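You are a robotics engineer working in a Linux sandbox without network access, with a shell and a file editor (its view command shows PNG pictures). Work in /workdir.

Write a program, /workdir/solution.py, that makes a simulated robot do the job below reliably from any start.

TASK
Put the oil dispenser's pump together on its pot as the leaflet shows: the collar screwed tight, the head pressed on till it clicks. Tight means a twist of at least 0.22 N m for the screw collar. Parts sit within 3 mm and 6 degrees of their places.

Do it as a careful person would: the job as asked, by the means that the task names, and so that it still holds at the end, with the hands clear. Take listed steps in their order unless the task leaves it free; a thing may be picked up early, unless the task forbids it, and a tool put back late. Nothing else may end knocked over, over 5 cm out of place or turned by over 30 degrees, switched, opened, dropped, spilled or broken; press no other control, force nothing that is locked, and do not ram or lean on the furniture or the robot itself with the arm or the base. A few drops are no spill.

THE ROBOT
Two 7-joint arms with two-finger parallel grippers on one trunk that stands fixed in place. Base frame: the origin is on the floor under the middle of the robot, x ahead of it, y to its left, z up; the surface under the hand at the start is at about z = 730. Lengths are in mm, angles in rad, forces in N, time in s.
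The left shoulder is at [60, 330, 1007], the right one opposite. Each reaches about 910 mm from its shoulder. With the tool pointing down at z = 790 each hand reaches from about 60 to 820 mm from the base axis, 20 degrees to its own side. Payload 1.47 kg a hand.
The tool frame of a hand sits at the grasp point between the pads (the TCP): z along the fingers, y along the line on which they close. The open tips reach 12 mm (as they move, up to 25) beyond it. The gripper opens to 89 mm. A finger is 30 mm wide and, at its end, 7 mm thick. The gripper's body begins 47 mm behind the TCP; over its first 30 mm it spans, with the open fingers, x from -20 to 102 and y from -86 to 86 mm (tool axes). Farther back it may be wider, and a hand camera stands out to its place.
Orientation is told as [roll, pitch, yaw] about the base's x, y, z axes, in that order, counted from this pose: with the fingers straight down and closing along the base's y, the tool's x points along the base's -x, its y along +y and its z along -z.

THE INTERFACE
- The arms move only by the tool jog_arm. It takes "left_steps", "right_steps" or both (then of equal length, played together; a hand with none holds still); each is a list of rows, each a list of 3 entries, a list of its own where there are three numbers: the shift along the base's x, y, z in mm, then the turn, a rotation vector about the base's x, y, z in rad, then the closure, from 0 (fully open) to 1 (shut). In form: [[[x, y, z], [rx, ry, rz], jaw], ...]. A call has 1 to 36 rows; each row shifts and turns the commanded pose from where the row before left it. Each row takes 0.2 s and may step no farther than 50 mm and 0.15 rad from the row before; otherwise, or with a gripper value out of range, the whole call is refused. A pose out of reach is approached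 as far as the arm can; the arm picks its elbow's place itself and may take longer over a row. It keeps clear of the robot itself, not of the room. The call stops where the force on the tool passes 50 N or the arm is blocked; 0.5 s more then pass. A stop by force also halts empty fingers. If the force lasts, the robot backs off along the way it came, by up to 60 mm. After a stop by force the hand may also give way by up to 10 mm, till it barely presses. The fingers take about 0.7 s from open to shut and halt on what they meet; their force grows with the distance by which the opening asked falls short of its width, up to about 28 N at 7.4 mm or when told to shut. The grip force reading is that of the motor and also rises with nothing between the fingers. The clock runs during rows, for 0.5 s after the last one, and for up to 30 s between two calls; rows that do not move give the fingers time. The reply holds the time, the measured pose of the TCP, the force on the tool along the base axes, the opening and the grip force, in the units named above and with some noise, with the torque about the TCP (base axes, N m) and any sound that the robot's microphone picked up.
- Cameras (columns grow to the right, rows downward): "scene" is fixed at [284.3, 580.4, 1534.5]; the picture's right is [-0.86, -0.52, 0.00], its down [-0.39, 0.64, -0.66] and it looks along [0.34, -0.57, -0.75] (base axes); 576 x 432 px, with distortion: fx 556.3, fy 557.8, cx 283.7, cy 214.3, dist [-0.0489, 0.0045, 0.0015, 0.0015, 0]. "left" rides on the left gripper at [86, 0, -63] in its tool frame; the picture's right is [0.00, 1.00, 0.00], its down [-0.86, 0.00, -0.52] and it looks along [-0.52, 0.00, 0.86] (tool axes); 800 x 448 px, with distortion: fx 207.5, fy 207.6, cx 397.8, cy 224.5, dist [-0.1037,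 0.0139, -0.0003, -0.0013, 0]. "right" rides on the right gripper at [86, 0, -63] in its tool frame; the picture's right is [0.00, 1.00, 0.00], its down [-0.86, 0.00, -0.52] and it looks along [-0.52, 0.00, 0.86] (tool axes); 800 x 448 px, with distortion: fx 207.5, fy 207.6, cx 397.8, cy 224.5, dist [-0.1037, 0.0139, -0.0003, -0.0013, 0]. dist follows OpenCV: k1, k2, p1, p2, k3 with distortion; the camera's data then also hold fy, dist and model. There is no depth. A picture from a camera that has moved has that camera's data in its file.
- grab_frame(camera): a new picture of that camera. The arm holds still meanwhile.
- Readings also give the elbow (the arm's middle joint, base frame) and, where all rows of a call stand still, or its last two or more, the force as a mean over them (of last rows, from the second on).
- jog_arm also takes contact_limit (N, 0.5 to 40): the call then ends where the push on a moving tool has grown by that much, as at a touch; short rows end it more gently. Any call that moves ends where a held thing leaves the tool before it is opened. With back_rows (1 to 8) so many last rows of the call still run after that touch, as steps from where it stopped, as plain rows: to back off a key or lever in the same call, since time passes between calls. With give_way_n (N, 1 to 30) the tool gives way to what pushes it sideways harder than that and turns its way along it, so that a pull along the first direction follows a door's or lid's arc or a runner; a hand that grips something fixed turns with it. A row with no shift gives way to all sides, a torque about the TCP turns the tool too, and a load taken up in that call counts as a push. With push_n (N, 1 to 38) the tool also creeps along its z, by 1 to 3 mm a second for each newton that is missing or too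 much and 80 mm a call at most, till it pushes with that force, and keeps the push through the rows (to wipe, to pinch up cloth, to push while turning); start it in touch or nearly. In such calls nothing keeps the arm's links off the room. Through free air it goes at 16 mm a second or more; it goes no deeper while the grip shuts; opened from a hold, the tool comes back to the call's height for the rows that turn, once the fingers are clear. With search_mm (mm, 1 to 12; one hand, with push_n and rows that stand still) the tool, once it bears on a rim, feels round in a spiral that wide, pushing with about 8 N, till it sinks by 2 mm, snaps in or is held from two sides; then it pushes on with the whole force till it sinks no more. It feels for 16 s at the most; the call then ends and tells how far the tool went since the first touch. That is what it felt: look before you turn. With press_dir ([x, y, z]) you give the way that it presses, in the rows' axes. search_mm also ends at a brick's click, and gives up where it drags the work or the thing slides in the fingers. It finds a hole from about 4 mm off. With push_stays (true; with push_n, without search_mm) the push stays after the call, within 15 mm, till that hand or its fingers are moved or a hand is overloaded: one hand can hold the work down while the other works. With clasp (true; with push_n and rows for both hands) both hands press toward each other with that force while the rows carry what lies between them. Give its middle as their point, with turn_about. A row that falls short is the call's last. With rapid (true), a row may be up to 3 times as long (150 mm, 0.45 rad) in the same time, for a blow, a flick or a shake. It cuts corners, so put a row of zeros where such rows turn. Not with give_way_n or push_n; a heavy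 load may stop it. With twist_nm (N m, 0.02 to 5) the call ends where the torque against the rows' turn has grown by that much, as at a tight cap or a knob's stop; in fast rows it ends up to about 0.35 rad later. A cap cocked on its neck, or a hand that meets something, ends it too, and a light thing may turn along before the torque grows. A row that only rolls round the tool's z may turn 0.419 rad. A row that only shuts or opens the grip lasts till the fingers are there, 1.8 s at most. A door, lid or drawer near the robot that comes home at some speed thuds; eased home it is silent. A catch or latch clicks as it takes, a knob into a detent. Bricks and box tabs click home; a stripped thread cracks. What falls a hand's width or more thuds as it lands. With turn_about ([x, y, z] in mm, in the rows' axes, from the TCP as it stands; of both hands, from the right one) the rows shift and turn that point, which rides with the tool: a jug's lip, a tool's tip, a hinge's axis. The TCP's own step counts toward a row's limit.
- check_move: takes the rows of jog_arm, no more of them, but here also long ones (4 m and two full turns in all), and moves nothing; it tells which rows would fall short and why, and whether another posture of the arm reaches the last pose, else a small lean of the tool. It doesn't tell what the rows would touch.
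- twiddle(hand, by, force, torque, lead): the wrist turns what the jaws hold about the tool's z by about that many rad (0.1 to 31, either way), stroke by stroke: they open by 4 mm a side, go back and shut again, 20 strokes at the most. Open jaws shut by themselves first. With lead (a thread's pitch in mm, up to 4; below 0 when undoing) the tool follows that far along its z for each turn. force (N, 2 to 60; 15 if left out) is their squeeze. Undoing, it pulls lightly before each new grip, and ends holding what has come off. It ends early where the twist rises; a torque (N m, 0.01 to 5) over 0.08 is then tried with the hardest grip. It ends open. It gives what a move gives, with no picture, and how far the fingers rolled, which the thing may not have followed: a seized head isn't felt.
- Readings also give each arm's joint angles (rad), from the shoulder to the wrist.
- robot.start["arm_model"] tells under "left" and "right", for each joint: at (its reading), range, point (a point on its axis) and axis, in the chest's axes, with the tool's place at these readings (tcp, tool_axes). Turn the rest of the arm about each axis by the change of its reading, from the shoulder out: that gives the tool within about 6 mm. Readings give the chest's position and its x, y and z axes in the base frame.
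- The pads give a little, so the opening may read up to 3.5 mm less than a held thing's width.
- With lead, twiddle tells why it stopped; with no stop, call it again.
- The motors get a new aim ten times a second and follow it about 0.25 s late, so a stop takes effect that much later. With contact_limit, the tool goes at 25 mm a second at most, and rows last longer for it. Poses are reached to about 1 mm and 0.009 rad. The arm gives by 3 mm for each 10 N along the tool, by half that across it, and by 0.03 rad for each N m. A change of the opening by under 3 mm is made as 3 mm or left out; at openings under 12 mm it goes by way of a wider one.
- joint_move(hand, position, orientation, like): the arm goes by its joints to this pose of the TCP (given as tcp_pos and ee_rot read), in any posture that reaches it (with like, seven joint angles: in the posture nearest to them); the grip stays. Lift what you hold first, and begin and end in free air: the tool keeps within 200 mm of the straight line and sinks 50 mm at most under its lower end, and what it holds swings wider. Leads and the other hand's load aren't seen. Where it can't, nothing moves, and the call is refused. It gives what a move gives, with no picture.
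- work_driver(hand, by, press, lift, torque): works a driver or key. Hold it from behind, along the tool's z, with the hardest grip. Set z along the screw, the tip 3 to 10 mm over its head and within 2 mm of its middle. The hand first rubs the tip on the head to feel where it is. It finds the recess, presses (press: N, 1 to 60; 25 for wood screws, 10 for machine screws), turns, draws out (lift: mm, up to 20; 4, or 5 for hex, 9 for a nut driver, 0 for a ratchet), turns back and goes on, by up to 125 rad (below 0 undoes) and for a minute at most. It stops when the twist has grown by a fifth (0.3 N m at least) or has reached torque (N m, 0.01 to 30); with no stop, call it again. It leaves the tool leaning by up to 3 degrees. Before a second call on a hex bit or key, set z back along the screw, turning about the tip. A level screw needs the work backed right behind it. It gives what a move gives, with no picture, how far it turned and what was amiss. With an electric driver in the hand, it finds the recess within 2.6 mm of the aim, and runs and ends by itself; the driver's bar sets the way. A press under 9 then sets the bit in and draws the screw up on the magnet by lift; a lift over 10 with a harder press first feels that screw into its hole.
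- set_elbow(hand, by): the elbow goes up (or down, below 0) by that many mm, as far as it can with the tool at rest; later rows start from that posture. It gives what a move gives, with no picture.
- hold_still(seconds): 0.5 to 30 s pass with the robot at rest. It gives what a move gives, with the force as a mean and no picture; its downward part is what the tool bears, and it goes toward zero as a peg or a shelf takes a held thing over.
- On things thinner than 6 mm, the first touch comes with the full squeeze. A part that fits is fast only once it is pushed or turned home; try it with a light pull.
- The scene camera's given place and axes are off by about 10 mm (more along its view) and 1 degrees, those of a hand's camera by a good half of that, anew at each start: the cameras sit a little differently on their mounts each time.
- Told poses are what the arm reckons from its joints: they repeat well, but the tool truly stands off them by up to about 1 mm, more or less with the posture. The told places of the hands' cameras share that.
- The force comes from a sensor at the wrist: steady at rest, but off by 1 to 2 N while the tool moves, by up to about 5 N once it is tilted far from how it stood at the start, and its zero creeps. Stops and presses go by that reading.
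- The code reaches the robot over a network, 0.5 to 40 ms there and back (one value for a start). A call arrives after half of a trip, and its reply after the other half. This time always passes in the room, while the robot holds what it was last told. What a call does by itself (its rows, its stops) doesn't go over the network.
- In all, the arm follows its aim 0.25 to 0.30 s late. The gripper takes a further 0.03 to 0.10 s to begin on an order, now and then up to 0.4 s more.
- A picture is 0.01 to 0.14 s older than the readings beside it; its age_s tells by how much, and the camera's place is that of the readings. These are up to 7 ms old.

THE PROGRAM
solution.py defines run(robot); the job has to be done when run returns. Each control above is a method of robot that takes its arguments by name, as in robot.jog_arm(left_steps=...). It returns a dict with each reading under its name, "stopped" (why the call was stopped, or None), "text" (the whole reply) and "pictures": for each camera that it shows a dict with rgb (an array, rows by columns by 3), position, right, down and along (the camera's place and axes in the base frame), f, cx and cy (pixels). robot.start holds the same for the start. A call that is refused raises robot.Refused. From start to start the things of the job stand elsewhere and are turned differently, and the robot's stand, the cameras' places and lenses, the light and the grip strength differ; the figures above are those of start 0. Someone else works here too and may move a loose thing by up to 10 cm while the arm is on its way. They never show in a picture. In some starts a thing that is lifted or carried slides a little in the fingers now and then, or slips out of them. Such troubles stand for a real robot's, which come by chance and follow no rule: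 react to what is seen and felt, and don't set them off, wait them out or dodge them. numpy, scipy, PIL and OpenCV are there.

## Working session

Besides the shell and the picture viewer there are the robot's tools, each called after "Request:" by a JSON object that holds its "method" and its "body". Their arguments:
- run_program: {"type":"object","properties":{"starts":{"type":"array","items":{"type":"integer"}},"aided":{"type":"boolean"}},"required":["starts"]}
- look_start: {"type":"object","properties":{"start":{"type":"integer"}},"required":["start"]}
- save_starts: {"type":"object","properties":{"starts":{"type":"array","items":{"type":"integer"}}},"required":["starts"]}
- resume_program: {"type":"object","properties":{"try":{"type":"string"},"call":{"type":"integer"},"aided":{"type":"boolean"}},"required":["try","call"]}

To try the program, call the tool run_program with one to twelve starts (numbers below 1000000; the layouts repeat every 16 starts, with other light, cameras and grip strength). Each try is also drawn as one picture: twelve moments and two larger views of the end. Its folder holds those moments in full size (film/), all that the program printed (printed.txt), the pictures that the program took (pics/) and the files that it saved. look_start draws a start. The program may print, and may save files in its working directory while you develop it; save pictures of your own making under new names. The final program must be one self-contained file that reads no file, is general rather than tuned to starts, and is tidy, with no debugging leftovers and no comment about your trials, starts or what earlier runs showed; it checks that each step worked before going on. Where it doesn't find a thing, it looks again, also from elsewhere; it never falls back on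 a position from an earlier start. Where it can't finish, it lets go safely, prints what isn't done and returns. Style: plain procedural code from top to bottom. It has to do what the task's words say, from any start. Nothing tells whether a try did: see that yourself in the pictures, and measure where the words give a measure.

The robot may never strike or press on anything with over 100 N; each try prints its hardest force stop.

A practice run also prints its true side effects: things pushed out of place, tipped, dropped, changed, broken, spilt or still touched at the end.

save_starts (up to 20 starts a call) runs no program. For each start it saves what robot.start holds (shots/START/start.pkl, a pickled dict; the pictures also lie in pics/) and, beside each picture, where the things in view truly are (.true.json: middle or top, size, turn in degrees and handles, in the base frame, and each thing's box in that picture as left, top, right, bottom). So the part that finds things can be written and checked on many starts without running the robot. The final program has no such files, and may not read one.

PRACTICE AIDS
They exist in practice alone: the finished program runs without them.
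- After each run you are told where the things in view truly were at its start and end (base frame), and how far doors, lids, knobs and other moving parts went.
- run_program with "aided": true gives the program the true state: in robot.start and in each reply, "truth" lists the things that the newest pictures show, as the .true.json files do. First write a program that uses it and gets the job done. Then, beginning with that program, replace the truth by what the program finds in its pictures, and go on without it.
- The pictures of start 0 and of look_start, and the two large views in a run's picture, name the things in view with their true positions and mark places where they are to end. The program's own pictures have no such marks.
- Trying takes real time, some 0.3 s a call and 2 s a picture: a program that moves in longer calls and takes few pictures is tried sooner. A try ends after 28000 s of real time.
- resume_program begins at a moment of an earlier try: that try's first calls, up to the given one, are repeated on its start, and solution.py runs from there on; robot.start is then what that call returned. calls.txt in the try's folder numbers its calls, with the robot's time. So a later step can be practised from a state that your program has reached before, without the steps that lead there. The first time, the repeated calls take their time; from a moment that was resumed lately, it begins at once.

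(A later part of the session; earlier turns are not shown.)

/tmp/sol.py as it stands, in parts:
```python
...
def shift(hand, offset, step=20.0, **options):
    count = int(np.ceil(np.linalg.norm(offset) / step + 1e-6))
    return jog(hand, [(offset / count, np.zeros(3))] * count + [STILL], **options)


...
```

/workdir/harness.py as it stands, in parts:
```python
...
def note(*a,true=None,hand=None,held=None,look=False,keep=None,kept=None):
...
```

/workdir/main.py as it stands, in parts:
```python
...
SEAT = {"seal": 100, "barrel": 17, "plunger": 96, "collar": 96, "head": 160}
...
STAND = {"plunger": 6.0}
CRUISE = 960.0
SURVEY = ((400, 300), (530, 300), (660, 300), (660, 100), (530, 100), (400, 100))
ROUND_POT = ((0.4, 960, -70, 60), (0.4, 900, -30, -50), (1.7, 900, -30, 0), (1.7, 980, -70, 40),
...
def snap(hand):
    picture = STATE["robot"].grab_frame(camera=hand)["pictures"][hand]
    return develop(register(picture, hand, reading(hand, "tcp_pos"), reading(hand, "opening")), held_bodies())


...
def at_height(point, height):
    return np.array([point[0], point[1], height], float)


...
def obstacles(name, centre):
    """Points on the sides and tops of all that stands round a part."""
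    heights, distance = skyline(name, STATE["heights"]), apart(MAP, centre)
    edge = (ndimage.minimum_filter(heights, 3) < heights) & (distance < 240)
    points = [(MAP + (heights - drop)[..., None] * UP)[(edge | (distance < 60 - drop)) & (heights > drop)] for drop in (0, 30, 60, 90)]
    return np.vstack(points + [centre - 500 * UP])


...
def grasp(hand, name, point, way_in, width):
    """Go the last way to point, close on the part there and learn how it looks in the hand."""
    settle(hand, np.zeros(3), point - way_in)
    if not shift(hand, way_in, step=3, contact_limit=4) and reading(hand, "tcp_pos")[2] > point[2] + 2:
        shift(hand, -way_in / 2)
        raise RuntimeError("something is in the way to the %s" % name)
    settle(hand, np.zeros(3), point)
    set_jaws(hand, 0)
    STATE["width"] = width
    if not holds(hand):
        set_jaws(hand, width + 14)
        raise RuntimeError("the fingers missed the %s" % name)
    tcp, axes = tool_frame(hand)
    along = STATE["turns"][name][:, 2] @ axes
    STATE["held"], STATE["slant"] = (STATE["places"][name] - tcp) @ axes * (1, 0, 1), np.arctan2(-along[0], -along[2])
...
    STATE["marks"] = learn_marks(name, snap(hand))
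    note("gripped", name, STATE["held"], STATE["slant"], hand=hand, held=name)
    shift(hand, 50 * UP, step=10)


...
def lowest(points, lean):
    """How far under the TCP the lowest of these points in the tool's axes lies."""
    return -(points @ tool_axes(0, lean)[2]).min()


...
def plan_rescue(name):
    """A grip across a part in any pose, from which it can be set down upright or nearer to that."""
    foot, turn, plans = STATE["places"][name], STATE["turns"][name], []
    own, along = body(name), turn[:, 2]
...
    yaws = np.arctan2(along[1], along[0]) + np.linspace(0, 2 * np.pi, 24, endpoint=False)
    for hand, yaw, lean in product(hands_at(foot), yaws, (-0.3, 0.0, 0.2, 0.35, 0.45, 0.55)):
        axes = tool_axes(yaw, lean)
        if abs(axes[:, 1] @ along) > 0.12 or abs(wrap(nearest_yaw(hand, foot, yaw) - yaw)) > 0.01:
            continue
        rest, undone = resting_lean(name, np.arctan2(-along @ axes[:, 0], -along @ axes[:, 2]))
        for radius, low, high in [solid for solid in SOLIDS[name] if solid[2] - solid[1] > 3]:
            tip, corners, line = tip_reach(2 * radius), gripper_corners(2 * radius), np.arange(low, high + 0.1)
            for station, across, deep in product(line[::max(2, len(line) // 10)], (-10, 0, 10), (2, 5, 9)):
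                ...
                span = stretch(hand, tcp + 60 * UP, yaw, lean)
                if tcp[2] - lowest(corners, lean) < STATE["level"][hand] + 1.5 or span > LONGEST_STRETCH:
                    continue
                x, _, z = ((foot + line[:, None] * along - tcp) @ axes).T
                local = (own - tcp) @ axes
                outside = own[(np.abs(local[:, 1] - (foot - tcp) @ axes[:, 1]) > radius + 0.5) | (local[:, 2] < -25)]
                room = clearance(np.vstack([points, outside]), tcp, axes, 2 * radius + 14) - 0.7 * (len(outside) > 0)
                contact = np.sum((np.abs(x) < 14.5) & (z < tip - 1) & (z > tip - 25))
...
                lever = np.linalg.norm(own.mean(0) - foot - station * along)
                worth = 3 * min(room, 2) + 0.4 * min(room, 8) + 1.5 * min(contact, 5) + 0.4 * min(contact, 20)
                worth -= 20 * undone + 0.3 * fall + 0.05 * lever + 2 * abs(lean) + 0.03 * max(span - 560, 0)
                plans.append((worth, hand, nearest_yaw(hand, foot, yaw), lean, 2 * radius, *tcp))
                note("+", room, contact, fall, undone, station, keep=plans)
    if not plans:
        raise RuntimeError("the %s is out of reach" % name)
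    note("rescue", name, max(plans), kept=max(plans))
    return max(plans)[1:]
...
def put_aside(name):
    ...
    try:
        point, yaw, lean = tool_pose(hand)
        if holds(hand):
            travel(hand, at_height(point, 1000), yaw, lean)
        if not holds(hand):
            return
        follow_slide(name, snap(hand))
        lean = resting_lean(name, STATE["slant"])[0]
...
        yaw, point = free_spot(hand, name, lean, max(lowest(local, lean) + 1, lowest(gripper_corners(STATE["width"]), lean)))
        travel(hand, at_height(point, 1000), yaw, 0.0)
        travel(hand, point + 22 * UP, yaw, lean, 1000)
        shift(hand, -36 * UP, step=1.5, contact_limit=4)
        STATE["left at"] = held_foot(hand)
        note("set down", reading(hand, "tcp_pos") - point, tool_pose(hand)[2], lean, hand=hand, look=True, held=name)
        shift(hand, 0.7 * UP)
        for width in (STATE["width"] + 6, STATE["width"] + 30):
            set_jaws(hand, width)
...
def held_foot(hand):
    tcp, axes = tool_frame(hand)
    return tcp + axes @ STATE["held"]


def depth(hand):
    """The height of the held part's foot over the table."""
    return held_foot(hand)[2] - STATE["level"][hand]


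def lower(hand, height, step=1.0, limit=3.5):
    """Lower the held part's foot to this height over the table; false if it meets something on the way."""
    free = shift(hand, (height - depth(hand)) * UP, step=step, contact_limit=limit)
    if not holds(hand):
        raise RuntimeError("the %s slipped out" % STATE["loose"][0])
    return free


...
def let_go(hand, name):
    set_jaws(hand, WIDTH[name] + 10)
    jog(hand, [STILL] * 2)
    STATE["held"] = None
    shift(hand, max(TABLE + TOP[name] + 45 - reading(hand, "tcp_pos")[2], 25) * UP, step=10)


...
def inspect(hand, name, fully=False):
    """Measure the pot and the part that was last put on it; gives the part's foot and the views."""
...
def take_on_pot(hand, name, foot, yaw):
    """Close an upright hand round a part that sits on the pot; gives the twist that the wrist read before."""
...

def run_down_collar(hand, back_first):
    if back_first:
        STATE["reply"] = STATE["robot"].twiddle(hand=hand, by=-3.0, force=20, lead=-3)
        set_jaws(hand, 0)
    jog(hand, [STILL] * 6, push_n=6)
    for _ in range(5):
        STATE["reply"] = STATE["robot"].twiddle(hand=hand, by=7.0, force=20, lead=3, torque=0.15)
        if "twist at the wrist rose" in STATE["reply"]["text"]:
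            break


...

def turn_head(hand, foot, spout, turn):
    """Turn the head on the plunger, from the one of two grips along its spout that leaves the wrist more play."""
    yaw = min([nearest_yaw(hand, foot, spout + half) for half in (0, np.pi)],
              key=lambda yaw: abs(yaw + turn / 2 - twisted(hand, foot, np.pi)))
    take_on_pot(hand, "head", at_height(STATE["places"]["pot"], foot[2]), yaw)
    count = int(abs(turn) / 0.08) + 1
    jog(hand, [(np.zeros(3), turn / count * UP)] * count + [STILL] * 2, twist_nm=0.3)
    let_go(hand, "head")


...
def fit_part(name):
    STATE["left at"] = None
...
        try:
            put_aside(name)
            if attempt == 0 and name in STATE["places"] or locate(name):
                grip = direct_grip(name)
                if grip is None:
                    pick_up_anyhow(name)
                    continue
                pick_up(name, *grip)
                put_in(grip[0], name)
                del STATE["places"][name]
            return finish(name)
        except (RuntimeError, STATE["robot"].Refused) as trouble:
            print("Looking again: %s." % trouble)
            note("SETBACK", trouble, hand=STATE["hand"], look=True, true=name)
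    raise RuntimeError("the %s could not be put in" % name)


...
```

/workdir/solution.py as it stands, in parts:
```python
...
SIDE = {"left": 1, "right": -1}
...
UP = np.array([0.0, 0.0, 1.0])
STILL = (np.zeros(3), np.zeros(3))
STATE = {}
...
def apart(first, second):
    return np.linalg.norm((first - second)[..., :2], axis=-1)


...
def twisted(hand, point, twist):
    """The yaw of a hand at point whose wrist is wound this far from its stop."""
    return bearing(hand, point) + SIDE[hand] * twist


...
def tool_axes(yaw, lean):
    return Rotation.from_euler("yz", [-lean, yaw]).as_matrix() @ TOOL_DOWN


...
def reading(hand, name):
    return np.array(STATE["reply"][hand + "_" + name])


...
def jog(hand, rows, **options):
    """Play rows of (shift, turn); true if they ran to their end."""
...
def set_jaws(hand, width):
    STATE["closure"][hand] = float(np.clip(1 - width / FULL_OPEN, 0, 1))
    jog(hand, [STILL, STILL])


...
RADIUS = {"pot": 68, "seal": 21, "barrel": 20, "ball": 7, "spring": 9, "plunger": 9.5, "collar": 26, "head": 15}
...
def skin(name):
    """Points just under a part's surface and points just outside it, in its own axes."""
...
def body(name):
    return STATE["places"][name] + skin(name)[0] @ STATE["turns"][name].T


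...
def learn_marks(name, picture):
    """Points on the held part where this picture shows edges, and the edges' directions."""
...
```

```bash
cd /workdir && grep -l -i crack runs/*/log.txt; python - <<'E'
s=open('main.py').read()
def rep(a,b):
    global s
    assert s.count(a)==1,a
    s=s.replace(a,b)
rep('''    STATE["marks"] = learn_marks(name, snap(hand))
''','''    STATE["skin"] = (body(name) - STATE["places"][name]) @ axes @ tool_axes(0, STATE["slant"]).T
    STATE["marks"] = learn_marks(name, snap(hand))
''')
rep('''        local = STATE["held"] + skin(name)[0] @ tool_axes(0, STATE["slant"])
''','''        local = STATE["held"] + STATE["skin"] @ tool_axes(0, STATE["slant"])
''')
rep('''    points = obstacles(name, own.mean(0))
''','''    points, trunk = obstacles(name, own.mean(0)), apart(skin(name)[0], UP) < RADIUS[name]
''')
rep('''                fall = max(lowest(corners, rest) + 3 - lowest(local, rest), 0)
''','''                fall = max(lowest(corners, rest) + 3, lowest(local, rest)) - lowest(local[trunk], rest)
''')
rep('for attempt in range(9):','for attempt in range(14):')
open('main.py','w').write(s)
E
python build.py && cp solution.py old/solution_v1.py
```

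```text
1490 lines; longest 135 4 over 130
```

Request:
{"method": "run_program", "body": {"starts": [101,102,103,104,105,106], "aided": false}}

```text
start 101: the program ran to its end; ended at 937 s after 578 calls; force stops 0; side effects: none; picture: runs/028_start101/film.png
truly, at the start (base frame, mm): dispenser pot middle [641.0, -18.0, 784.0], turned -85.0 degrees; neck seal middle [525.0, 10.0, 736.0], turned -164.0 degrees; pump barrel middle [707.0, 228.0, 785.0], turned -156.0 degrees; valve ball middle [635.0, 206.0, 737.0], turned 149.0 degrees; pump spring middle [609.0, -129.0, 755.0], turned 12.0 degrees; pump plunger middle [613.0, 116.0, 773.0], turned -91.0 degrees; screw collar middle [410.0, -222.0, 748.0], turned -166.0 degrees; pump head middle [523.0, -247.0, 743.0], turned 16.0 degrees; drying block middle [613.0, 116.0, 743.0], turned -91.0 degrees; ball rest middle [546.0, -130.0, 734.0], turned 90.0 degrees
truly, at the end (base frame, mm): dispenser pot middle [641.0, -19.0, 784.0], turned -90.0 degrees; neck seal middle [641.0, -18.0, 836.0], turned 119.0 degrees; pump barrel middle [640.0, -19.0, 802.0], turned -177.0 degrees; pump plunger middle [641.0, -19.0, 863.0], turned 23.0 degrees; screw collar middle [641.0, -19.0, 844.0], turned -173.0 degrees; pump head middle [614.0, -20.0, 905.0], turned -88.0 degrees; thumb nut middle [536.0, -490.0, 738.0], turned 90.0 degrees; new mesh middle [586.0, -430.0, 761.0], turned 90.0 degrees; strainer cover middle [656.0, -380.0, 777.0], turned 90.0 degrees; small coconut oil bottle middle [616.0, 587.0, 788.0], turned -70.0 degrees
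Looking again: the seal is not where it was.
The pump is together.

start 102: the program ran to its end; ended at 1022 s after 631 calls; force stops 0; side effects: none; picture: runs/028_start102/film.png
truly, at the start (base frame, mm): dispenser pot middle [523.0, 42.0, 784.0], turned -81.0 degrees; neck seal middle [399.0, -35.0, 736.0], turned -99.0 degrees; pump barrel middle [734.0, 171.0, 785.0], turned 136.0 degrees; valve ball middle [621.0, -233.0, 737.0], turned -128.0 degrees; pump spring middle [656.0, 82.0, 755.0], turned 24.0 degrees; pump plunger middle [565.0, 227.0, 773.0], turned -116.0 degrees; screw collar middle [639.0, -127.0, 748.0], turned -90.0 degrees; pump head middle [702.0, -131.0, 743.0], turned -7.0 degrees; drying block middle [565.0, 227.0, 743.0], turned -116.0 degrees; ball rest middle [546.0, -80.0, 734.0], turned 90.0 degrees; strainer cover middle [656.0, -330.0, 777.0], turned 90.0 degrees; new mesh middle [586.0, -380.0, 761.0], turned 90.0 degrees; thumb nut middle [536.0, -440.0, 738.0], turned 90.0 degrees
truly, at the end (base frame, mm): dispenser pot middle [522.0, 42.0, 784.0], turned -81.0 degrees; pump plunger middle [522.0, 42.0, 863.0], turned -142.0 degrees; screw collar middle [522.0, 42.0, 844.0], turned 100.0 degrees; pump head middle [496.0, 38.0, 903.0], turned -81.0 degrees; thumb nut middle [536.0, -440.0, 738.0], turned 90.0 degrees; new mesh middle [586.0, -380.0, 761.0], turned 90.0 degrees; drying block middle [565.0, 227.0, 743.0], turned -116.0 degrees; strainer cover middle [656.0, -330.0, 777.0], turned 90.0 degrees
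Looking again: the collar is not where it was.
The pump is together.

start 103: the program ran to its end; ended at 811 s after 524 calls; force stops 0; side effects: none; picture: runs/028_start103/film.png
truly, at the start (base frame, mm): dispenser pot middle [554.0, -95.0, 784.0], turned -100.0 degrees; neck seal middle [483.0, -369.0, 736.0], turned 172.0 degrees; pump barrel middle [445.0, 22.0, 785.0], turned -174.0 degrees; valve ball middle [444.0, -74.0, 737.0], turned -67.0 degrees; pump spring middle [662.0, -75.0, 755.0], turned 69.0 degrees; pump plunger middle [613.0, 50.0, 773.0], turned -94.0 degrees; screw collar middle [682.0, -137.0, 748.0], turned -21.0 degrees; pump head middle [356.0, -268.0, 743.0], turned -21.0 degrees; ball rest middle [496.0, -230.0, 734.0], turned 90.0 degrees; strainer cover middle [606.0, -480.0, 777.0], turned 90.0 degrees; drying block middle [613.0, 50.0, 743.0], turned -94.0 degrees; new mesh middle [536.0, -530.0, 761.0], turned 90.0 degrees; clogged mesh middle [686.0, -480.0, 761.0], turned 90.0 degrees; thumb nut middle [486.0, -590.0, 738.0], turned 90.0 degrees; mesh retainer middle [656.0, -570.0, 737.0], turned 90.0 degrees; small coconut oil bottle middle [406.0, 487.0, 788.0], turned -110.0 degrees
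truly, at the end (base frame, mm): dispenser pot middle [554.0, -100.0, 784.0], turned -153.0 degrees; neck seal middle [555.0, -100.0, 836.0], turned 143.0 degrees; pump barrel middle [554.0, -100.0, 802.0], turned 108.0 degrees; pump plunger middle [554.0, -100.0, 863.0], turned -169.0 degrees; screw collar middle [554.0, -100.0, 844.0], turned 94.0 degrees; pump head middle [541.0, -76.0, 904.0], turned -152.0 degrees; small coconut oil bottle middle [406.0, 487.0, 788.0], turned -110.0 degrees; small coconut oil bottle middle [486.0, 487.0, 788.0], turned -90.0 degrees; small coconut oil bottle middle [566.0, 487.0, 788.0], turned -70.0 degrees; green price rail middle [506.0, 558.0, 756.0], turned 0.0 degrees; new mesh middle [536.0, -530.0, 761.0], turned 90.0 degrees; ball rest middle [496.0, -230.0, 734.0], turned 90.0 degrees; strainer cover middle [606.0, -480.0, 777.0], turned 90.0 degrees; sign board middle [506.0, 600.0, 769.0], turned 0.0 degrees; thumb nut middle [486.0, -590.0, 738.0], turned 90.0 degrees; board holder middle [506.0, 600.0, 742.0], turned -90.0 degrees
The pump is together.

start 104: the program ran to its end; ended at 809 s after 497 calls; force stops 0; side effects: none; picture: runs/028_start104/film.png
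truly, at the start (base frame, mm): dispenser pot middle [520.0, 60.0, 784.0], turned 7.0 degrees; neck seal middle [744.0, -24.0, 736.0], turned 153.0 degrees; pump barrel middle [463.0, 201.0, 785.0], turned 85.0 degrees; valve ball middle [677.0, -82.0, 737.0], turned 74.0 degrees; pump spring middle [688.0, 25.0, 755.0], turned -60.0 degrees; pump plunger middle [655.0, 208.0, 773.0], turned -93.0 degrees; screw collar middle [565.0, -182.0, 748.0], turned 128.0 degrees; pump head middle [678.0, -199.0, 743.0], turned -54.0 degrees; ball rest middle [546.0, -80.0, 734.0], turned 90.0 degrees; strainer cover middle [656.0, -330.0, 777.0], turned 90.0 degrees; new mesh middle [586.0, -380.0, 761.0], turned 90.0 degrees; drying block middle [655.0, 208.0, 743.0], turned -93.0 degrees; thumb nut middle [536.0, -440.0, 738.0], turned 90.0 degrees; clogged mesh middle [736.0, -330.0, 761.0], turned 90.0 degrees
truly, at the end (base frame, mm): dispenser pot middle [520.0, 61.0, 784.0], turned 5.0 degrees; pump plunger middle [521.0, 61.0, 863.0], turned -111.0 degrees; screw collar middle [520.0, 61.0, 844.0], turned -177.0 degrees; pump head middle [522.0, 34.0, 903.0], turned 4.0 degrees; thumb nut middle [536.0, -440.0, 738.0], turned 90.0 degrees; new mesh middle [586.0, -380.0, 761.0], turned 90.0 degrees; strainer cover middle [656.0, -330.0, 777.0], turned 90.0 degrees
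The pump is together.

start 105: the program ran to its end; ended at 1392 s after 870 calls; force stops 0; side effects: none; picture: runs/028_start105/film.png
truly, at the start (base frame, mm): dispenser pot middle [636.0, -83.0, 784.0], turned -93.0 degrees; neck seal middle [459.0, -134.0, 736.0], turned 154.0 degrees; pump barrel middle [577.0, 118.0, 785.0], turned -118.0 degrees; valve ball middle [735.0, -137.0, 737.0], turned 16.0 degrees; pump spring middle [639.0, -222.0, 755.0], turned 166.0 degrees; pump plunger middle [633.0, 33.0, 773.0], turned -90.0 degrees; screw collar middle [460.0, 31.0, 748.0], turned 93.0 degrees; pump head middle [787.0, -358.0, 743.0], turned 109.0 degrees; ball rest middle [546.0, -230.0, 734.0], turned 90.0 degrees; drying block middle [633.0, 33.0, 743.0], turned -90.0 degrees; small coconut oil bottle middle [456.0, 487.0, 788.0], turned -110.0 degrees; small coconut oil bottle middle [536.0, 487.0, 788.0], turned -90.0 degrees; small coconut oil bottle middle [616.0, 487.0, 788.0], turned -70.0 degrees
truly, at the end (base frame, mm): dispenser pot middle [636.0, -84.0, 784.0], turned -91.0 degrees; pump plunger middle [635.0, -84.0, 863.0], turned -16.0 degrees; screw collar middle [636.0, -84.0, 844.0], turned 62.0 degrees; pump head middle [608.0, -84.0, 903.0], turned -91.0 degrees; small coconut oil bottle middle [456.0, 487.0, 788.0], turned -110.0 degrees; small coconut oil bottle middle [536.0, 487.0, 788.0], turned -90.0 degrees; small coconut oil bottle middle [616.0, 487.0, 788.0], turned -70.0 degrees; ball rest middle [546.0, -230.0, 734.0], turned 90.0 degrees; green price rail middle [556.0, 558.0, 756.0], turned 0.0 degrees; new mesh middle [586.0, -530.0, 761.0], turned 90.0 degrees; sign board middle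 [556.0, 600.0, 769.0], turned 0.0 degrees; thumb nut middle [536.0, -590.0, 738.0], turned 90.0 degrees; strainer cover middle [656.0, -480.0, 777.0], turned 90.0 degrees; board holder middle [556.0, 600.0, 742.0], turned -90.0 degrees
Looking again: the fingers missed the ball.
The pump is together.

start 106: the program ran to its end; ended at 1347 s after 844 calls; force stops 0; side effects: none; picture: runs/028_start106/film.png
truly, at the start (base frame, mm): dispenser pot middle [623.0, -53.0, 784.0], turned -81.0 degrees; neck seal middle [479.0, -18.0, 736.0], turned 0.0 degrees; pump barrel middle [622.0, -181.0, 785.0], turned 51.0 degrees; valve ball middle [463.0, -314.0, 737.0], turned -143.0 degrees; pump spring middle [734.0, -10.0, 755.0], turned 136.0 degrees; pump plunger middle [618.0, 137.0, 773.0], turned -78.0 degrees; screw collar middle [578.0, -261.0, 748.0], turned 22.0 degrees; pump head middle [732.0, -254.0, 743.0], turned -78.0 degrees; ball rest middle [546.0, -180.0, 734.0], turned 90.0 degrees; strainer cover middle [656.0, -430.0, 777.0], turned 90.0 degrees; new mesh middle [586.0, -480.0, 761.0], turned 90.0 degrees; thumb nut middle [536.0, -540.0, 738.0], turned 90.0 degrees; clogged mesh middle [736.0, -430.0, 761.0], turned 90.0 degrees; drying block middle [618.0, 137.0, 743.0], turned -78.0 degrees
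truly, at the end (base frame, mm): dispenser pot middle [623.0, -54.0, 784.0], turned -84.0 degrees; pump plunger middle [623.0, -54.0, 863.0], turned -96.0 degrees; screw collar middle [623.0, -54.0, 844.0], turned 43.0 degrees; pump head middle [596.0, -58.0, 902.0], turned -81.0 degrees; small coconut oil bottle middle [456.0, 537.0, 788.0], turned -110.0 degrees; small coconut oil bottle middle [536.0, 537.0, 788.0], turned -90.0 degrees; new mesh middle [586.0, -480.0, 761.0], turned 90.0 degrees; thumb nut middle [536.0, -540.0, 738.0], turned 90.0 degrees; small coconut oil bottle middle [616.0, 537.0, 788.0], turned -70.0 degrees; strainer cover middle [656.0, -430.0, 777.0], turned 90.0 degrees; green price rail middle [556.0, 608.0, 756.0], turned 0.0 degrees; ball rest middle [546.0, -180.0, 734.0], turned 90.0 degrees; sign board middle [556.0, 650.0, 769.0], turned 0.0 degrees
Looking again: the barrel jams.
Looking again: the head has slid in the fingers.
The pump is together.
```

```bash
cd /workdir; ls runs/028_start103 runs/028_start103/film; grep -n "twiddle" runs/028_start103/calls.txt | cut -c1-250; sed -n '395,400p' runs/028_start103/calls.txt | cut -c1-300; cat runs/028_start103/printed.txt
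```

```text
runs/028_start103:
calls.txt
film
film.png
pics
printed.txt
solution.py

runs/028_start103/film:
00_0s.png
01_26s.png
02_66s.png
03_113s.png
04_142s.png
05_179s.png
06_248s.png
07_308s.png
08_387s.png
09_480s.png
10_728s.png
11_811s.png
408:408 585.0 s twiddle
409:409 613.6 s twiddle
410:410 655.5 s twiddle
395 538.6 s jog_arm
396 538.6 s grab_frame
397 539.7 s jog_arm
398 542.6 s jog_arm
399 543.4 s set_elbow
400 546.1 s jog_arm
The pump is together.
```

```bash
cd /workdir && for d in runs/*; do [ -f $d/log.txt ] && grep -q "twiddle" $d/log.txt && echo "$(basename $d) rolled $(grep -o "fingers rolled: [-0-9.]*" $d/log.txt | awk '{printf "%s ", $3; s+=$3} END{print "=",s}') | $(grep -E "inspect collar" $d/log.txt | sed -E 's/.*collar \[ *[-0-9.]+ +[-0-9.]+ +([0-9.]+) *\].*/\1/' | tr '\n' ' ') | $(grep -E "tighten" $d/log.txt | awk '{printf "%s ", $3}')"; done | cut -c1-220; awk '$1>=396 && $1<=470 {printf "%s:%s ", $1, substr($4,1,4)}' runs/028_start103/calls.txt
```

```text
020_start32 rolled 6.999 6.999 4.171 = 18.169 | 104.77 95.71 95.95  | 0.10 0.16 0.26 0.45 
021_start33 rolled 6.999 6.999 4.608 = 18.606 | 104.93 95.94 95.94  | 0.19 0.25 0.26 0.32 0.32 0.30 0.31 0.35 0.40 
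021_start34 rolled 6.999 6.999 4.171 = 18.169 | 104.17 94.76 94.71  | 0.35 0.39 
021_start36 rolled 6.999 6.999 4.992 = 18.99 | 104.89 95.79 95.71  | 0.27 0.34 0.34 0.39 
023_start40 rolled 6.999 6.999 4.171 = 18.169 | 96.38  | 0.17 0.27 0.32 0.44 
023_start41 rolled 6.999 6.999 4.765 = 18.763 | 96.02  | 0.13 0.19 0.23 0.31 0.31 0.20 0.35 0.35 0.35 0.37 
023_start45 rolled 6.999 6.999 4.171 = 18.169 | 96.55  | 0.16 0.21 0.29 0.32 0.36 0.36 0.43 
023_start47 rolled 6.999 6.999 4.014 = 18.012 | 96.11  | 0.20 0.33 0.46 
023_start53 rolled 6.999 6.999 4.747 = 18.745 | 96.04  | 0.19 0.20 0.22 0.21 0.40 
023_start54 rolled 6.999 6.999 4.189 = 18.187 | 96.32  | 0.42 
025_start48 rolled 6.999 6.999 4.241 = 18.239 | 105.09 96.37 96.16  | 0.20 0.24 0.26 0.31 0.43 
027_start61 rolled 6.999 6.999 4.922 = 18.92 | 105.05 96.02 96.22  | 0.16 0.23 0.23 0.43 
027_start68 rolled 6.999 6.999 4.817 = 18.815 | 105.16 96.31 96.3  | 0.12 0.12 0.27 0.16 0.04 0.35 0.68 
396:grab 397:jog_ 398:jog_ 399:set_ 400:jog_ 401:jog_ 402:jog_ 403:jog_ 404:jog_ 405:jog_ 406:jog_ 407:jog_ 408:twid 409:twid 410:twid 411:jog_ 412:jog_ 413:jog_ 414:jog_ 415:jog_ 416:set_ 417:grab 418:jog_ 419:grab 420:jog_ 421:jog_ 422:set_ 423:jog_ 424:jog_ 425:jog_ 426:jog_ 427:jog_ 428:jog_ 429:jog_ 430:jog_ 431:jog_ 432:jog_ 433:jog_ 434:jog_ 435:jog_ 436:jog_ 437:jog_ 438:jog_ 439:jog_ 440:jog_ 441:jog_ 442:grab 443:jog_ 444:grab 445:jog_ 446:grab 447:jog_ 448:set_ 449:grab 450:jog_ 451:set_ 452:grab 453:jog_ 454:set_ 455:grab 456:jog_ 457:jog_ 458:set_ 459:jog_ 460:grab 461:jog_ 462:jog_ 463:jog_ 464:grab 465:jog_ 466:jog_ 467:jog_ 468:grab 469:jog_ 470:grab 
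```

```bash
cd /workdir && python - <<'E'
s=open('main.py').read()
a=s.index('def run_down_collar'); b=s.index('def turn_head')
s=s[:a]+'''def run_down_collar(hand, angle, back_first):
    if back_first:
        STATE["reply"] = STATE["robot"].twiddle(hand=hand, by=-3.0, force=20, lead=-PITCH)
        set_jaws(hand, 0)
    jog(hand, [STILL] * 6, push_n=6)
    for _ in range(3):
        STATE["reply"] = STATE["robot"].twiddle(hand=hand, by=angle / 3, force=20, lead=PITCH, torque=0.15)
        if "twist at the wrist rose" in STATE["reply"]["text"]:
            break


def tighten_collar(hand, rest):
    """Turn in ever smaller steps, pressing down so that the pot doesn't turn along; gives the twist reached."""
    jog(hand, [STILL] * 5, push_n=24)
    twists, angle = [0.0], 0.0
    while max(twists) < 0.36 and angle < 3.6 and np.sum(np.array(twists) > 0.2) < 12:
        step = np.clip(0.3 * (0.36 - max(twists)), 0.025, 0.09)
        if not jog(hand, [(np.zeros(3), -step * UP)] + [STILL] * 3, push_n=24):
            break
        twists.append(reading(hand, "ft_torque")[2] - rest)
        angle += step
        note("tighten %.2f" % twists[-1], angle, hand=hand)
    return max(twists)


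def screw_collar(hand):
    """Run the collar down to shortly before its stop, then tighten it."""
    before = np.inf
    for _ in range(6):
        foot, pot = inspect(hand, "collar")[0], STATE["places"]["pot"]
        to_go = 2 * np.pi / PITCH * (foot[2] - pot[2] - SEAT["collar"])
        rest = take_on_pot(hand, "collar", at_height(pot, foot[2]), twisted(hand, pot, np.pi + 1.5 * SIDE[hand]))
        tight = to_go < 3.2 and tighten_collar(hand, rest) > 0.29
        if to_go >= 3.2:
            run_down_collar(hand, float(min(to_go - 2.0, 16.8)), to_go > before - 1.5)
        let_go(hand, "collar")
        if tight:
            return
        before = to_go
    raise RuntimeError("the collar does not get tight")


'''+s[b:]
s=s.replace('CRUISE = 960.0\n','PITCH = 3.0\nCRUISE = 960.0\n')
open('main.py','w').write(s)
E
printf 'import sys; sys.path.insert(0,"/workdir")\nfrom devroles import run\n' > solution.py
printf 'plain\nplain\nplain\nplain\nplain\nplain\n' > roles.txt; cat > /tmp/mont.py <<'E'
import sys,glob,os,numpy as np,cv2
from PIL import Image
d=sys.argv[1]; a,b=int(sys.argv[2]),int(sys.argv[3])
fs=sorted((f for f in glob.glob(d+'/pics/*.png')),key=lambda f:int(os.path.basename(f).split('_')[0]))
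ims=[]
for f in fs[a:b]:
    im=np.array(Image.open(f))[::-1,::-1,:3][:,150:650].copy(); im=cv2.resize(im,(400,358)); cv2.putText(im,os.path.basename(f)[:-4],(5,18),0,.6,(255,255,0),1); ims.append(im)
while len(ims)%4: ims.append(ims[0]*0)
Image.fromarray(np.vstack([np.hstack(ims[i:i+4]) for i in range(0,len(ims),4)])).save('/tmp/a.png')
E
awk '/grab_frame/{n++; printf "%d:%s ", n+2, $1}' runs/028_start106/calls.txt | cut -c200-700; ls runs/028_start106/pics | sed -n '1,10p' | tr '\n' ' '
```

```text
 38:101 39:103 40:112 41:114 42:125 43:127 44:131 45:135 46:139 47:141 48:143 49:150 50:154 51:156 52:158 53:171 54:183 55:185 56:187 57:189 58:191 59:193 60:199 61:201 62:203 63:205 64:207 65:209 66:216 67:220 68:224 69:228 70:233 71:238 72:242 73:251 74:255 75:259 76:261 77:263 78:269 79:273 80:275 81:277 82:289 83:291 84:295 85:299 86:303 87:305 88:307 89:316 90:321 91:323 92:325 93:337 94:341 95:346 96:350 97:355 98:359 99:363 100:377 101:381 102:397 103:399 104:401 105:403 106:405 107:407 10
000_left.json 000_left.png 000_right.json 000_right.png 000_scene.json 000_scene.png 005_left.json 005_left.png 007_left.json 007_left.png 
```

```bash
cd /workdir && python /tmp/mont.py runs/028_start106 46 54; awk '$1>=156 && $1<=186 {printf "%s:%s:%s ", $1,$2, substr($4,1,4)}' runs/028_start106/calls.txt
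```

```text
156:220.6:grab 157:221.8:jog_ 158:221.8:grab 159:223.2:jog_ 160:224.2:jog_ 161:225.2:jog_ 162:232.9:jog_ 163:234.1:jog_ 164:235.7:jog_ 165:237.0:jog_ 166:238.3:jog_ 167:239.7:jog_ 168:241.1:jog_ 169:242.1:jog_ 170:243.3:jog_ 171:243.3:grab 172:251.7:jog_ 173:252.7:jog_ 174:254.4:jog_ 175:258.9:jog_ 176:259.9:jog_ 177:261.1:jog_ 178:262.5:jog_ 179:264.9:jog_ 180:266.0:jog_ 181:269.8:jog_ 182:271.6:jog_ 183:271.6:grab 184:273.4:jog_ 185:273.5:grab 186:275.2:jog_ 
```

View /tmp/a.png

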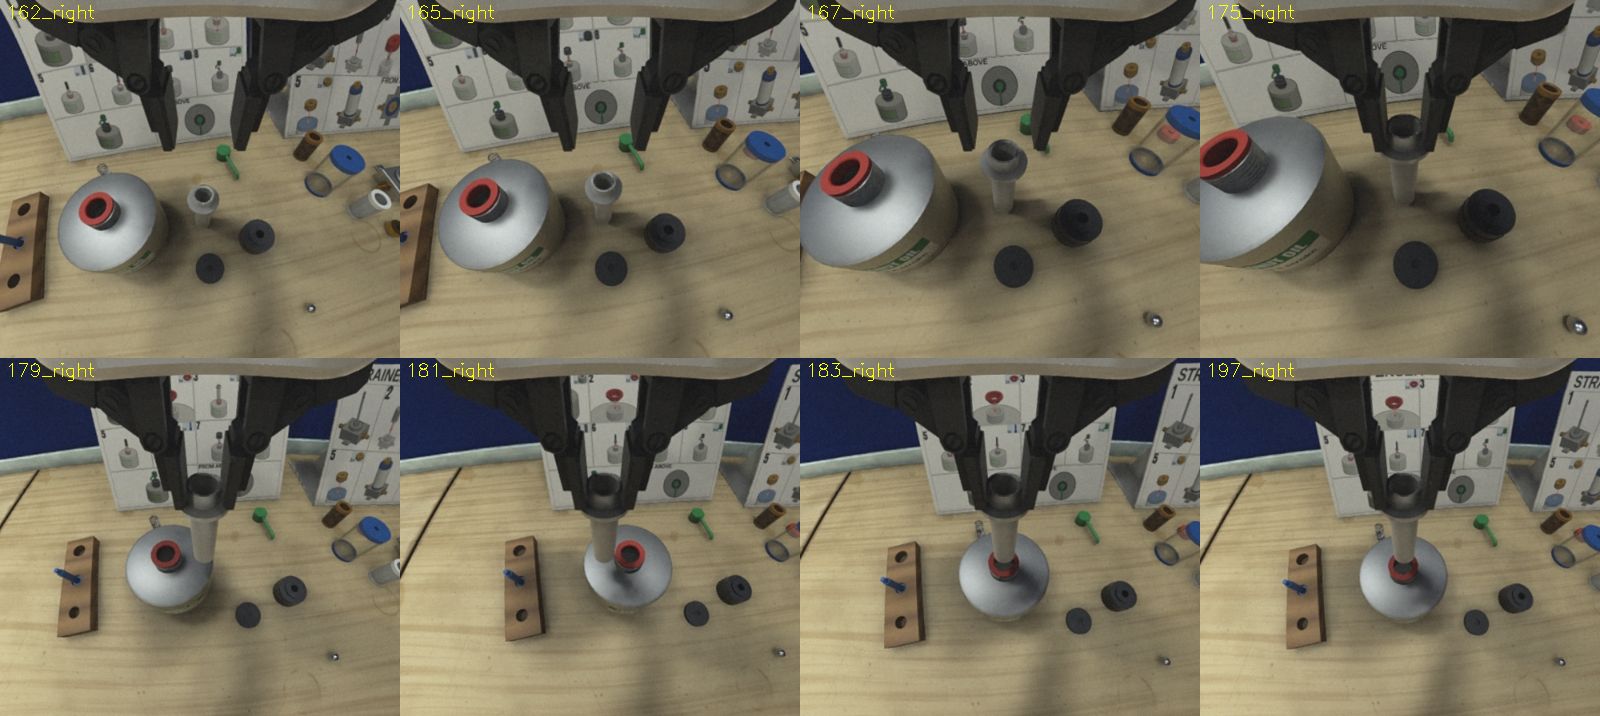

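```bash
cd /workdir && python - <<'E'
s=open('main.py').read()
s=s.replace('''    free = shift(hand, (height - depth(hand)) * UP, step=step, contact_limit=limit)
''','''    free = shift(hand, (height - depth(hand)) * UP, step=step, contact_limit=limit)
    note("lower", height, "depth %.1f" % depth(hand), held_foot(hand) - STATE["places"]["pot"], hand=hand)
''')
open('main.py','w').write(s)
E
```

```text
(no output)
```

Request:
{"method": "run_program", "body": {"starts": [103,105,106,107,108,109,110], "aided": true}}

```text
start 103: the program ran to its end; ended at 920 s after 625 calls; force stops 0; side effects: none; picture: runs/029_start103/film.png
truly, at the start (base frame, mm): dispenser pot middle [554.0, -95.0, 784.0], turned -100.0 degrees; neck seal middle [483.0, -369.0, 736.0], turned 172.0 degrees; pump barrel middle [445.0, 22.0, 785.0], turned -174.0 degrees; valve ball middle [444.0, -74.0, 737.0], turned -67.0 degrees; pump spring middle [662.0, -75.0, 755.0], turned 69.0 degrees; pump plunger middle [613.0, 50.0, 773.0], turned -94.0 degrees; screw collar middle [682.0, -137.0, 748.0], turned -21.0 degrees; pump head middle [356.0, -268.0, 743.0], turned -21.0 degrees; ball rest middle [496.0, -230.0, 734.0], turned 90.0 degrees; strainer cover middle [606.0, -480.0, 777.0], turned 90.0 degrees; drying block middle [613.0, 50.0, 743.0], turned -94.0 degrees; new mesh middle [536.0, -530.0, 761.0], turned 90.0 degrees; clogged mesh middle [686.0, -480.0, 761.0], turned 90.0 degrees; thumb nut middle [486.0, -590.0, 738.0], turned 90.0 degrees; mesh retainer middle [656.0, -570.0, 737.0], turned 90.0 degrees; small coconut oil bottle middle [406.0, 487.0, 788.0], turned -110.0 degrees
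truly, at the end (base frame, mm): dispenser pot middle [555.0, -92.0, 784.0], turned -102.0 degrees; neck seal middle [556.0, -92.0, 836.0], turned -167.0 degrees; pump barrel middle [556.0, -92.0, 802.0], turned 157.0 degrees; pump plunger middle [555.0, -92.0, 863.0], turned 91.0 degrees; screw collar middle [555.0, -92.0, 844.0], turned 146.0 degrees; pump head middle [529.0, -87.0, 903.0], turned -102.0 degrees; small coconut oil bottle middle [406.0, 487.0, 788.0], turned -110.0 degrees; small coconut oil bottle middle [486.0, 487.0, 788.0], turned -90.0 degrees; small coconut oil bottle middle [566.0, 487.0, 788.0], turned -70.0 degrees; new mesh middle [536.0, -530.0, 761.0], turned 90.0 degrees; green price rail middle [506.0, 558.0, 756.0], turned 0.0 degrees; ball rest middle [496.0, -230.0, 734.0], turned 90.0 degrees; strainer cover middle [606.0, -480.0, 777.0], turned 90.0 degrees; sign board middle [506.0, 600.0, 769.0], turned 0.0 degrees; thumb nut middle [486.0, -590.0, 738.0], turned 90.0 degrees; board holder middle [506.0, 600.0, 742.0], turned -90.0 degrees
Looking again: the seal is not where it was.
The pump is together.

start 105: the program ran to its end; ended at 1202 s after 756 calls; force stops 0; side effects: none; picture: runs/029_start105/film.png
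truly, at the start (base frame, mm): dispenser pot middle [636.0, -83.0, 784.0], turned -93.0 degrees; neck seal middle [459.0, -134.0, 736.0], turned 154.0 degrees; pump barrel middle [577.0, 118.0, 785.0], turned -118.0 degrees; valve ball middle [735.0, -137.0, 737.0], turned 16.0 degrees; pump spring middle [639.0, -222.0, 755.0], turned 166.0 degrees; pump plunger middle [633.0, 33.0, 773.0], turned -90.0 degrees; screw collar middle [460.0, 31.0, 748.0], turned 93.0 degrees; pump head middle [787.0, -358.0, 743.0], turned 109.0 degrees; ball rest middle [546.0, -230.0, 734.0], turned 90.0 degrees; drying block middle [633.0, 33.0, 743.0], turned -90.0 degrees; small coconut oil bottle middle [456.0, 487.0, 788.0], turned -110.0 degrees; small coconut oil bottle middle [536.0, 487.0, 788.0], turned -90.0 degrees; small coconut oil bottle middle [616.0, 487.0, 788.0], turned -70.0 degrees
truly, at the end (base frame, mm): dispenser pot middle [638.0, -83.0, 784.0], turned -93.0 degrees; pump plunger middle [637.0, -83.0, 863.0], turned -16.0 degrees; screw collar middle [638.0, -83.0, 844.0], turned 64.0 degrees; pump head middle [610.0, -82.0, 903.0], turned -92.0 degrees; small coconut oil bottle middle [456.0, 487.0, 788.0], turned -110.0 degrees; small coconut oil bottle middle [536.0, 487.0, 788.0], turned -90.0 degrees; small coconut oil bottle middle [616.0, 487.0, 788.0], turned -70.0 degrees; green price rail middle [556.0, 558.0, 756.0], turned 0.0 degrees; ball rest middle [546.0, -230.0, 734.0], turned 90.0 degrees; new mesh middle [586.0, -530.0, 761.0], turned 90.0 degrees; sign board middle [556.0, 600.0, 769.0], turned 0.0 degrees; thumb nut middle [536.0, -590.0, 738.0], turned 90.0 degrees; strainer cover middle [656.0, -480.0, 777.0], turned 90.0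 degrees; board holder middle [556.0, 600.0, 742.0], turned -90.0 degrees
The pump is together.

start 106: the program ran to its end; ended at 1578 s after 1019 calls; force stops 0; side effects: none; picture: runs/029_start106/film.png
truly, at the start (base frame, mm): dispenser pot middle [623.0, -53.0, 784.0], turned -81.0 degrees; neck seal middle [479.0, -18.0, 736.0], turned 0.0 degrees; pump barrel middle [622.0, -181.0, 785.0], turned 51.0 degrees; valve ball middle [463.0, -314.0, 737.0], turned -143.0 degrees; pump spring middle [734.0, -10.0, 755.0], turned 136.0 degrees; pump plunger middle [618.0, 137.0, 773.0], turned -78.0 degrees; screw collar middle [578.0, -261.0, 748.0], turned 22.0 degrees; pump head middle [732.0, -254.0, 743.0], turned -78.0 degrees; ball rest middle [546.0, -180.0, 734.0], turned 90.0 degrees; strainer cover middle [656.0, -430.0, 777.0], turned 90.0 degrees; new mesh middle [586.0, -480.0, 761.0], turned 90.0 degrees; thumb nut middle [536.0, -540.0, 738.0], turned 90.0 degrees; clogged mesh middle [736.0, -430.0, 761.0], turned 90.0 degrees; drying block middle [618.0, 137.0, 743.0], turned -78.0 degrees
truly, at the end (base frame, mm): dispenser pot middle [624.0, -53.0, 784.0], turned -81.0 degrees; pump plunger middle [624.0, -53.0, 863.0], turned 146.0 degrees; screw collar middle [624.0, -53.0, 844.0], turned 31.0 degrees; pump head middle [597.0, -58.0, 902.0], turned -81.0 degrees; new mesh middle [586.0, -480.0, 761.0], turned 90.0 degrees; thumb nut middle [536.0, -540.0, 738.0], turned 90.0 degrees; strainer cover middle [656.0, -430.0, 777.0], turned 90.0 degrees; ball rest middle [546.0, -180.0, 734.0], turned 90.0 degrees
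Looking again: the right arm was stopped (stopped in row 5 (right hand): the held thing left the tool; the commanded pose is now the measured one).
Looking again: the head is not where it was.
The pump is together.

start 107: the program ran to its end; ended at 797 s after 502 calls; force stops 0; side effects: none; picture: runs/029_start107/film.png
truly, at the start (base frame, mm): dispenser pot middle [597.0, 100.0, 784.0], turned 2.0 degrees; neck seal middle [525.0, -181.0, 736.0], turned 40.0 degrees; pump barrel middle [468.0, 102.0, 785.0], turned -127.0 degrees; valve ball middle [546.0, -125.0, 737.0], turned -72.0 degrees; pump spring middle [404.0, 27.0, 755.0], turned 22.0 degrees; pump plunger middle [571.0, 284.0, 773.0], turned -53.0 degrees; screw collar middle [609.0, -68.0, 748.0], turned 88.0 degrees; pump head middle [463.0, -103.0, 743.0], turned -95.0 degrees; ball rest middle [496.0, -30.0, 734.0], turned 90.0 degrees; drying block middle [571.0, 284.0, 743.0], turned -53.0 degrees; strainer cover middle [606.0, -280.0, 777.0], turned 90.0 degrees; new mesh middle [536.0, -330.0, 761.0], turned 90.0 degrees; clogged mesh middle [686.0, -280.0, 761.0], turned 90.0 degrees; thumb nut middle [486.0, -390.0, 738.0], turned 90.0 degrees; mesh retainer middle [656.0, -370.0, 737.0], turned 90.0 degrees
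truly, at the end (base frame, mm): dispenser pot middle [598.0, 100.0, 784.0], turned 2.0 degrees; pump plunger middle [597.0, 100.0, 863.0], turned 177.0 degrees; screw collar middle [598.0, 100.0, 844.0], turned 28.0 degrees; pump head middle [598.0, 73.0, 904.0], turned 2.0 degrees; thumb nut middle [486.0, -390.0, 738.0], turned 90.0 degrees; new mesh middle [536.0, -330.0, 761.0], turned 90.0 degrees; strainer cover middle [606.0, -280.0, 777.0], turned 90.0 degrees; drying block middle [571.0, 284.0, 743.0], turned -53.0 degrees; small coconut oil bottle middle [406.0, 687.0, 788.0], turned -110.0 degrees; small coconut oil bottle middle [486.0, 687.0, 788.0], turned -90.0 degrees
The pump is together.

start 108: the program ran to its end; ended at 1067 s after 656 calls; force stops 0; side effects: none; picture: runs/029_start108/film.png
truly, at the start (base frame, mm): dispenser pot middle [552.0, -6.0, 784.0], turned -93.0 degrees; neck seal middle [402.0, -54.0, 736.0], turned -36.0 degrees; pump barrel middle [410.0, 111.0, 785.0], turned -100.0 degrees; valve ball middle [737.0, -22.0, 737.0], turned 50.0 degrees; pump spring middle [665.0, 6.0, 755.0], turned -122.0 degrees; pump plunger middle [616.0, 121.0, 773.0], turned -84.0 degrees; screw collar middle [513.0, -244.0, 748.0], turned -1.0 degrees; pump head middle [708.0, -189.0, 743.0], turned -27.0 degrees; ball rest middle [496.0, -130.0, 734.0], turned 90.0 degrees; strainer cover middle [606.0, -380.0, 777.0], turned 90.0 degrees; new mesh middle [536.0, -430.0, 761.0], turned 90.0 degrees; drying block middle [616.0, 121.0, 743.0], turned -84.0 degrees
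truly, at the end (base frame, mm): dispenser pot middle [552.0, -6.0, 784.0], turned -93.0 degrees; neck seal middle [552.0, -5.0, 836.0], turned -49.0 degrees; pump barrel middle [552.0, -5.0, 802.0], turned -98.0 degrees; pump plunger middle [552.0, -6.0, 863.0], turned -160.0 degrees; screw collar middle [552.0, -6.0, 844.0], turned 4.0 degrees; pump head middle [524.0, -4.0, 903.0], turned -93.0 degrees; new mesh middle [536.0, -430.0, 761.0], turned 90.0 degrees; thumb nut middle [486.0, -490.0, 738.0], turned 90.0 degrees; strainer cover middle [606.0, -380.0, 777.0], turned 90.0 degrees; small coconut oil bottle middle [566.0, 587.0, 788.0], turned -70.0 degrees; ball rest middle [496.0, -130.0, 734.0], turned 90.0 degrees
The pump is together.

start 109: the program ran to its end; ended at 831 s after 522 calls; force stops 0; side effects: none; picture: runs/029_start109/film.png
truly, at the start (base frame, mm): dispenser pot middle [485.0, -45.0, 784.0], turned -80.0 degrees; neck seal middle [424.0, -202.0, 736.0], turned -63.0 degrees; pump barrel middle [648.0, 161.0, 785.0], turned 5.0 degrees; valve ball middle [574.0, -290.0, 737.0], turned 108.0 degrees; pump spring middle [682.0, 41.0, 755.0], turned 168.0 degrees; pump plunger middle [636.0, 90.0, 773.0], turned -90.0 degrees; screw collar middle [664.0, -200.0, 748.0], turned -163.0 degrees; pump head middle [715.0, -58.0, 743.0], turned 40.0 degrees; ball rest middle [546.0, -180.0, 734.0], turned 90.0 degrees; drying block middle [636.0, 90.0, 743.0], turned -90.0 degrees; strainer cover middle [656.0, -430.0, 777.0], turned 90.0 degrees; new mesh middle [586.0, -480.0, 761.0], turned 90.0 degrees; small coconut oil bottle middle [456.0, 537.0, 788.0], turned -110.0 degrees
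truly, at the end (base frame, mm): dispenser pot middle [485.0, -44.0, 784.0], turned -80.0 degrees; neck seal middle [485.0, -44.0, 836.0], turned -167.0 degrees; pump barrel middle [485.0, -44.0, 802.0], turned -16.0 degrees; pump plunger middle [484.0, -45.0, 863.0], turned -105.0 degrees; screw collar middle [485.0, -44.0, 844.0], turned -157.0 degrees; pump head middle [457.0, -49.0, 903.0], turned -80.0 degrees; small coconut oil bottle middle [456.0, 537.0, 788.0], turned -110.0 degrees; small coconut oil bottle middle [536.0, 537.0, 788.0], turned -90.0 degrees; new mesh middle [586.0, -480.0, 761.0], turned 90.0 degrees; thumb nut middle [536.0, -540.0, 738.0], turned 90.0 degrees; strainer cover middle [656.0, -430.0, 777.0], turned 90.0 degrees; small coconut oil bottle middle [616.0, 537.0, 788.0], turned -70.0 degrees; ball rest middle [546.0, -180.0, 734.0], turned 90.0 degrees; green price rail middle [556.0, 608.0, 756.0], turned 0.0 degrees; sign board middle [556.0, 650.0, 769.0], turned 0.0 degrees
The pump is together.

start 110: the program ran to its end; ended at 772 s after 514 calls; force stops 0; side effects: none; picture: runs/029_start110/film.png
truly, at the start (base frame, mm): dispenser pot middle [554.0, 94.0, 784.0], turned -89.0 degrees; neck seal middle [678.0, 77.0, 736.0], turned -129.0 degrees; pump barrel middle [616.0, 348.0, 785.0], turned -78.0 degrees; valve ball middle [448.0, 156.0, 737.0], turned -147.0 degrees; pump spring middle [392.0, 212.0, 755.0], turned 94.0 degrees; pump plunger middle [621.0, 225.0, 773.0], turned -92.0 degrees; screw collar middle [380.0, 53.0, 748.0], turned 6.0 degrees; pump head middle [627.0, -45.0, 743.0], turned 49.0 degrees; ball rest middle [496.0, -30.0, 734.0], turned 90.0 degrees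; strainer cover middle [606.0, -280.0, 777.0], turned 90.0 degrees; drying block middle [621.0, 225.0, 743.0], turned -92.0 degrees; new mesh middle [536.0, -330.0, 761.0], turned 90.0 degrees
truly, at the end (base frame, mm): dispenser pot middle [555.0, 94.0, 784.0], turned -89.0 degrees; pump plunger middle [554.0, 94.0, 863.0], turned 140.0 degrees; screw collar middle [555.0, 94.0, 844.0], turned 19.0 degrees; pump head middle [527.0, 94.0, 903.0], turned -91.0 degrees; thumb nut middle [486.0, -390.0, 738.0], turned 90.0 degrees; new mesh middle [536.0, -330.0, 761.0], turned 90.0 degrees; strainer cover middle [606.0, -280.0, 777.0], turned 90.0 degrees
The pump is together.
```

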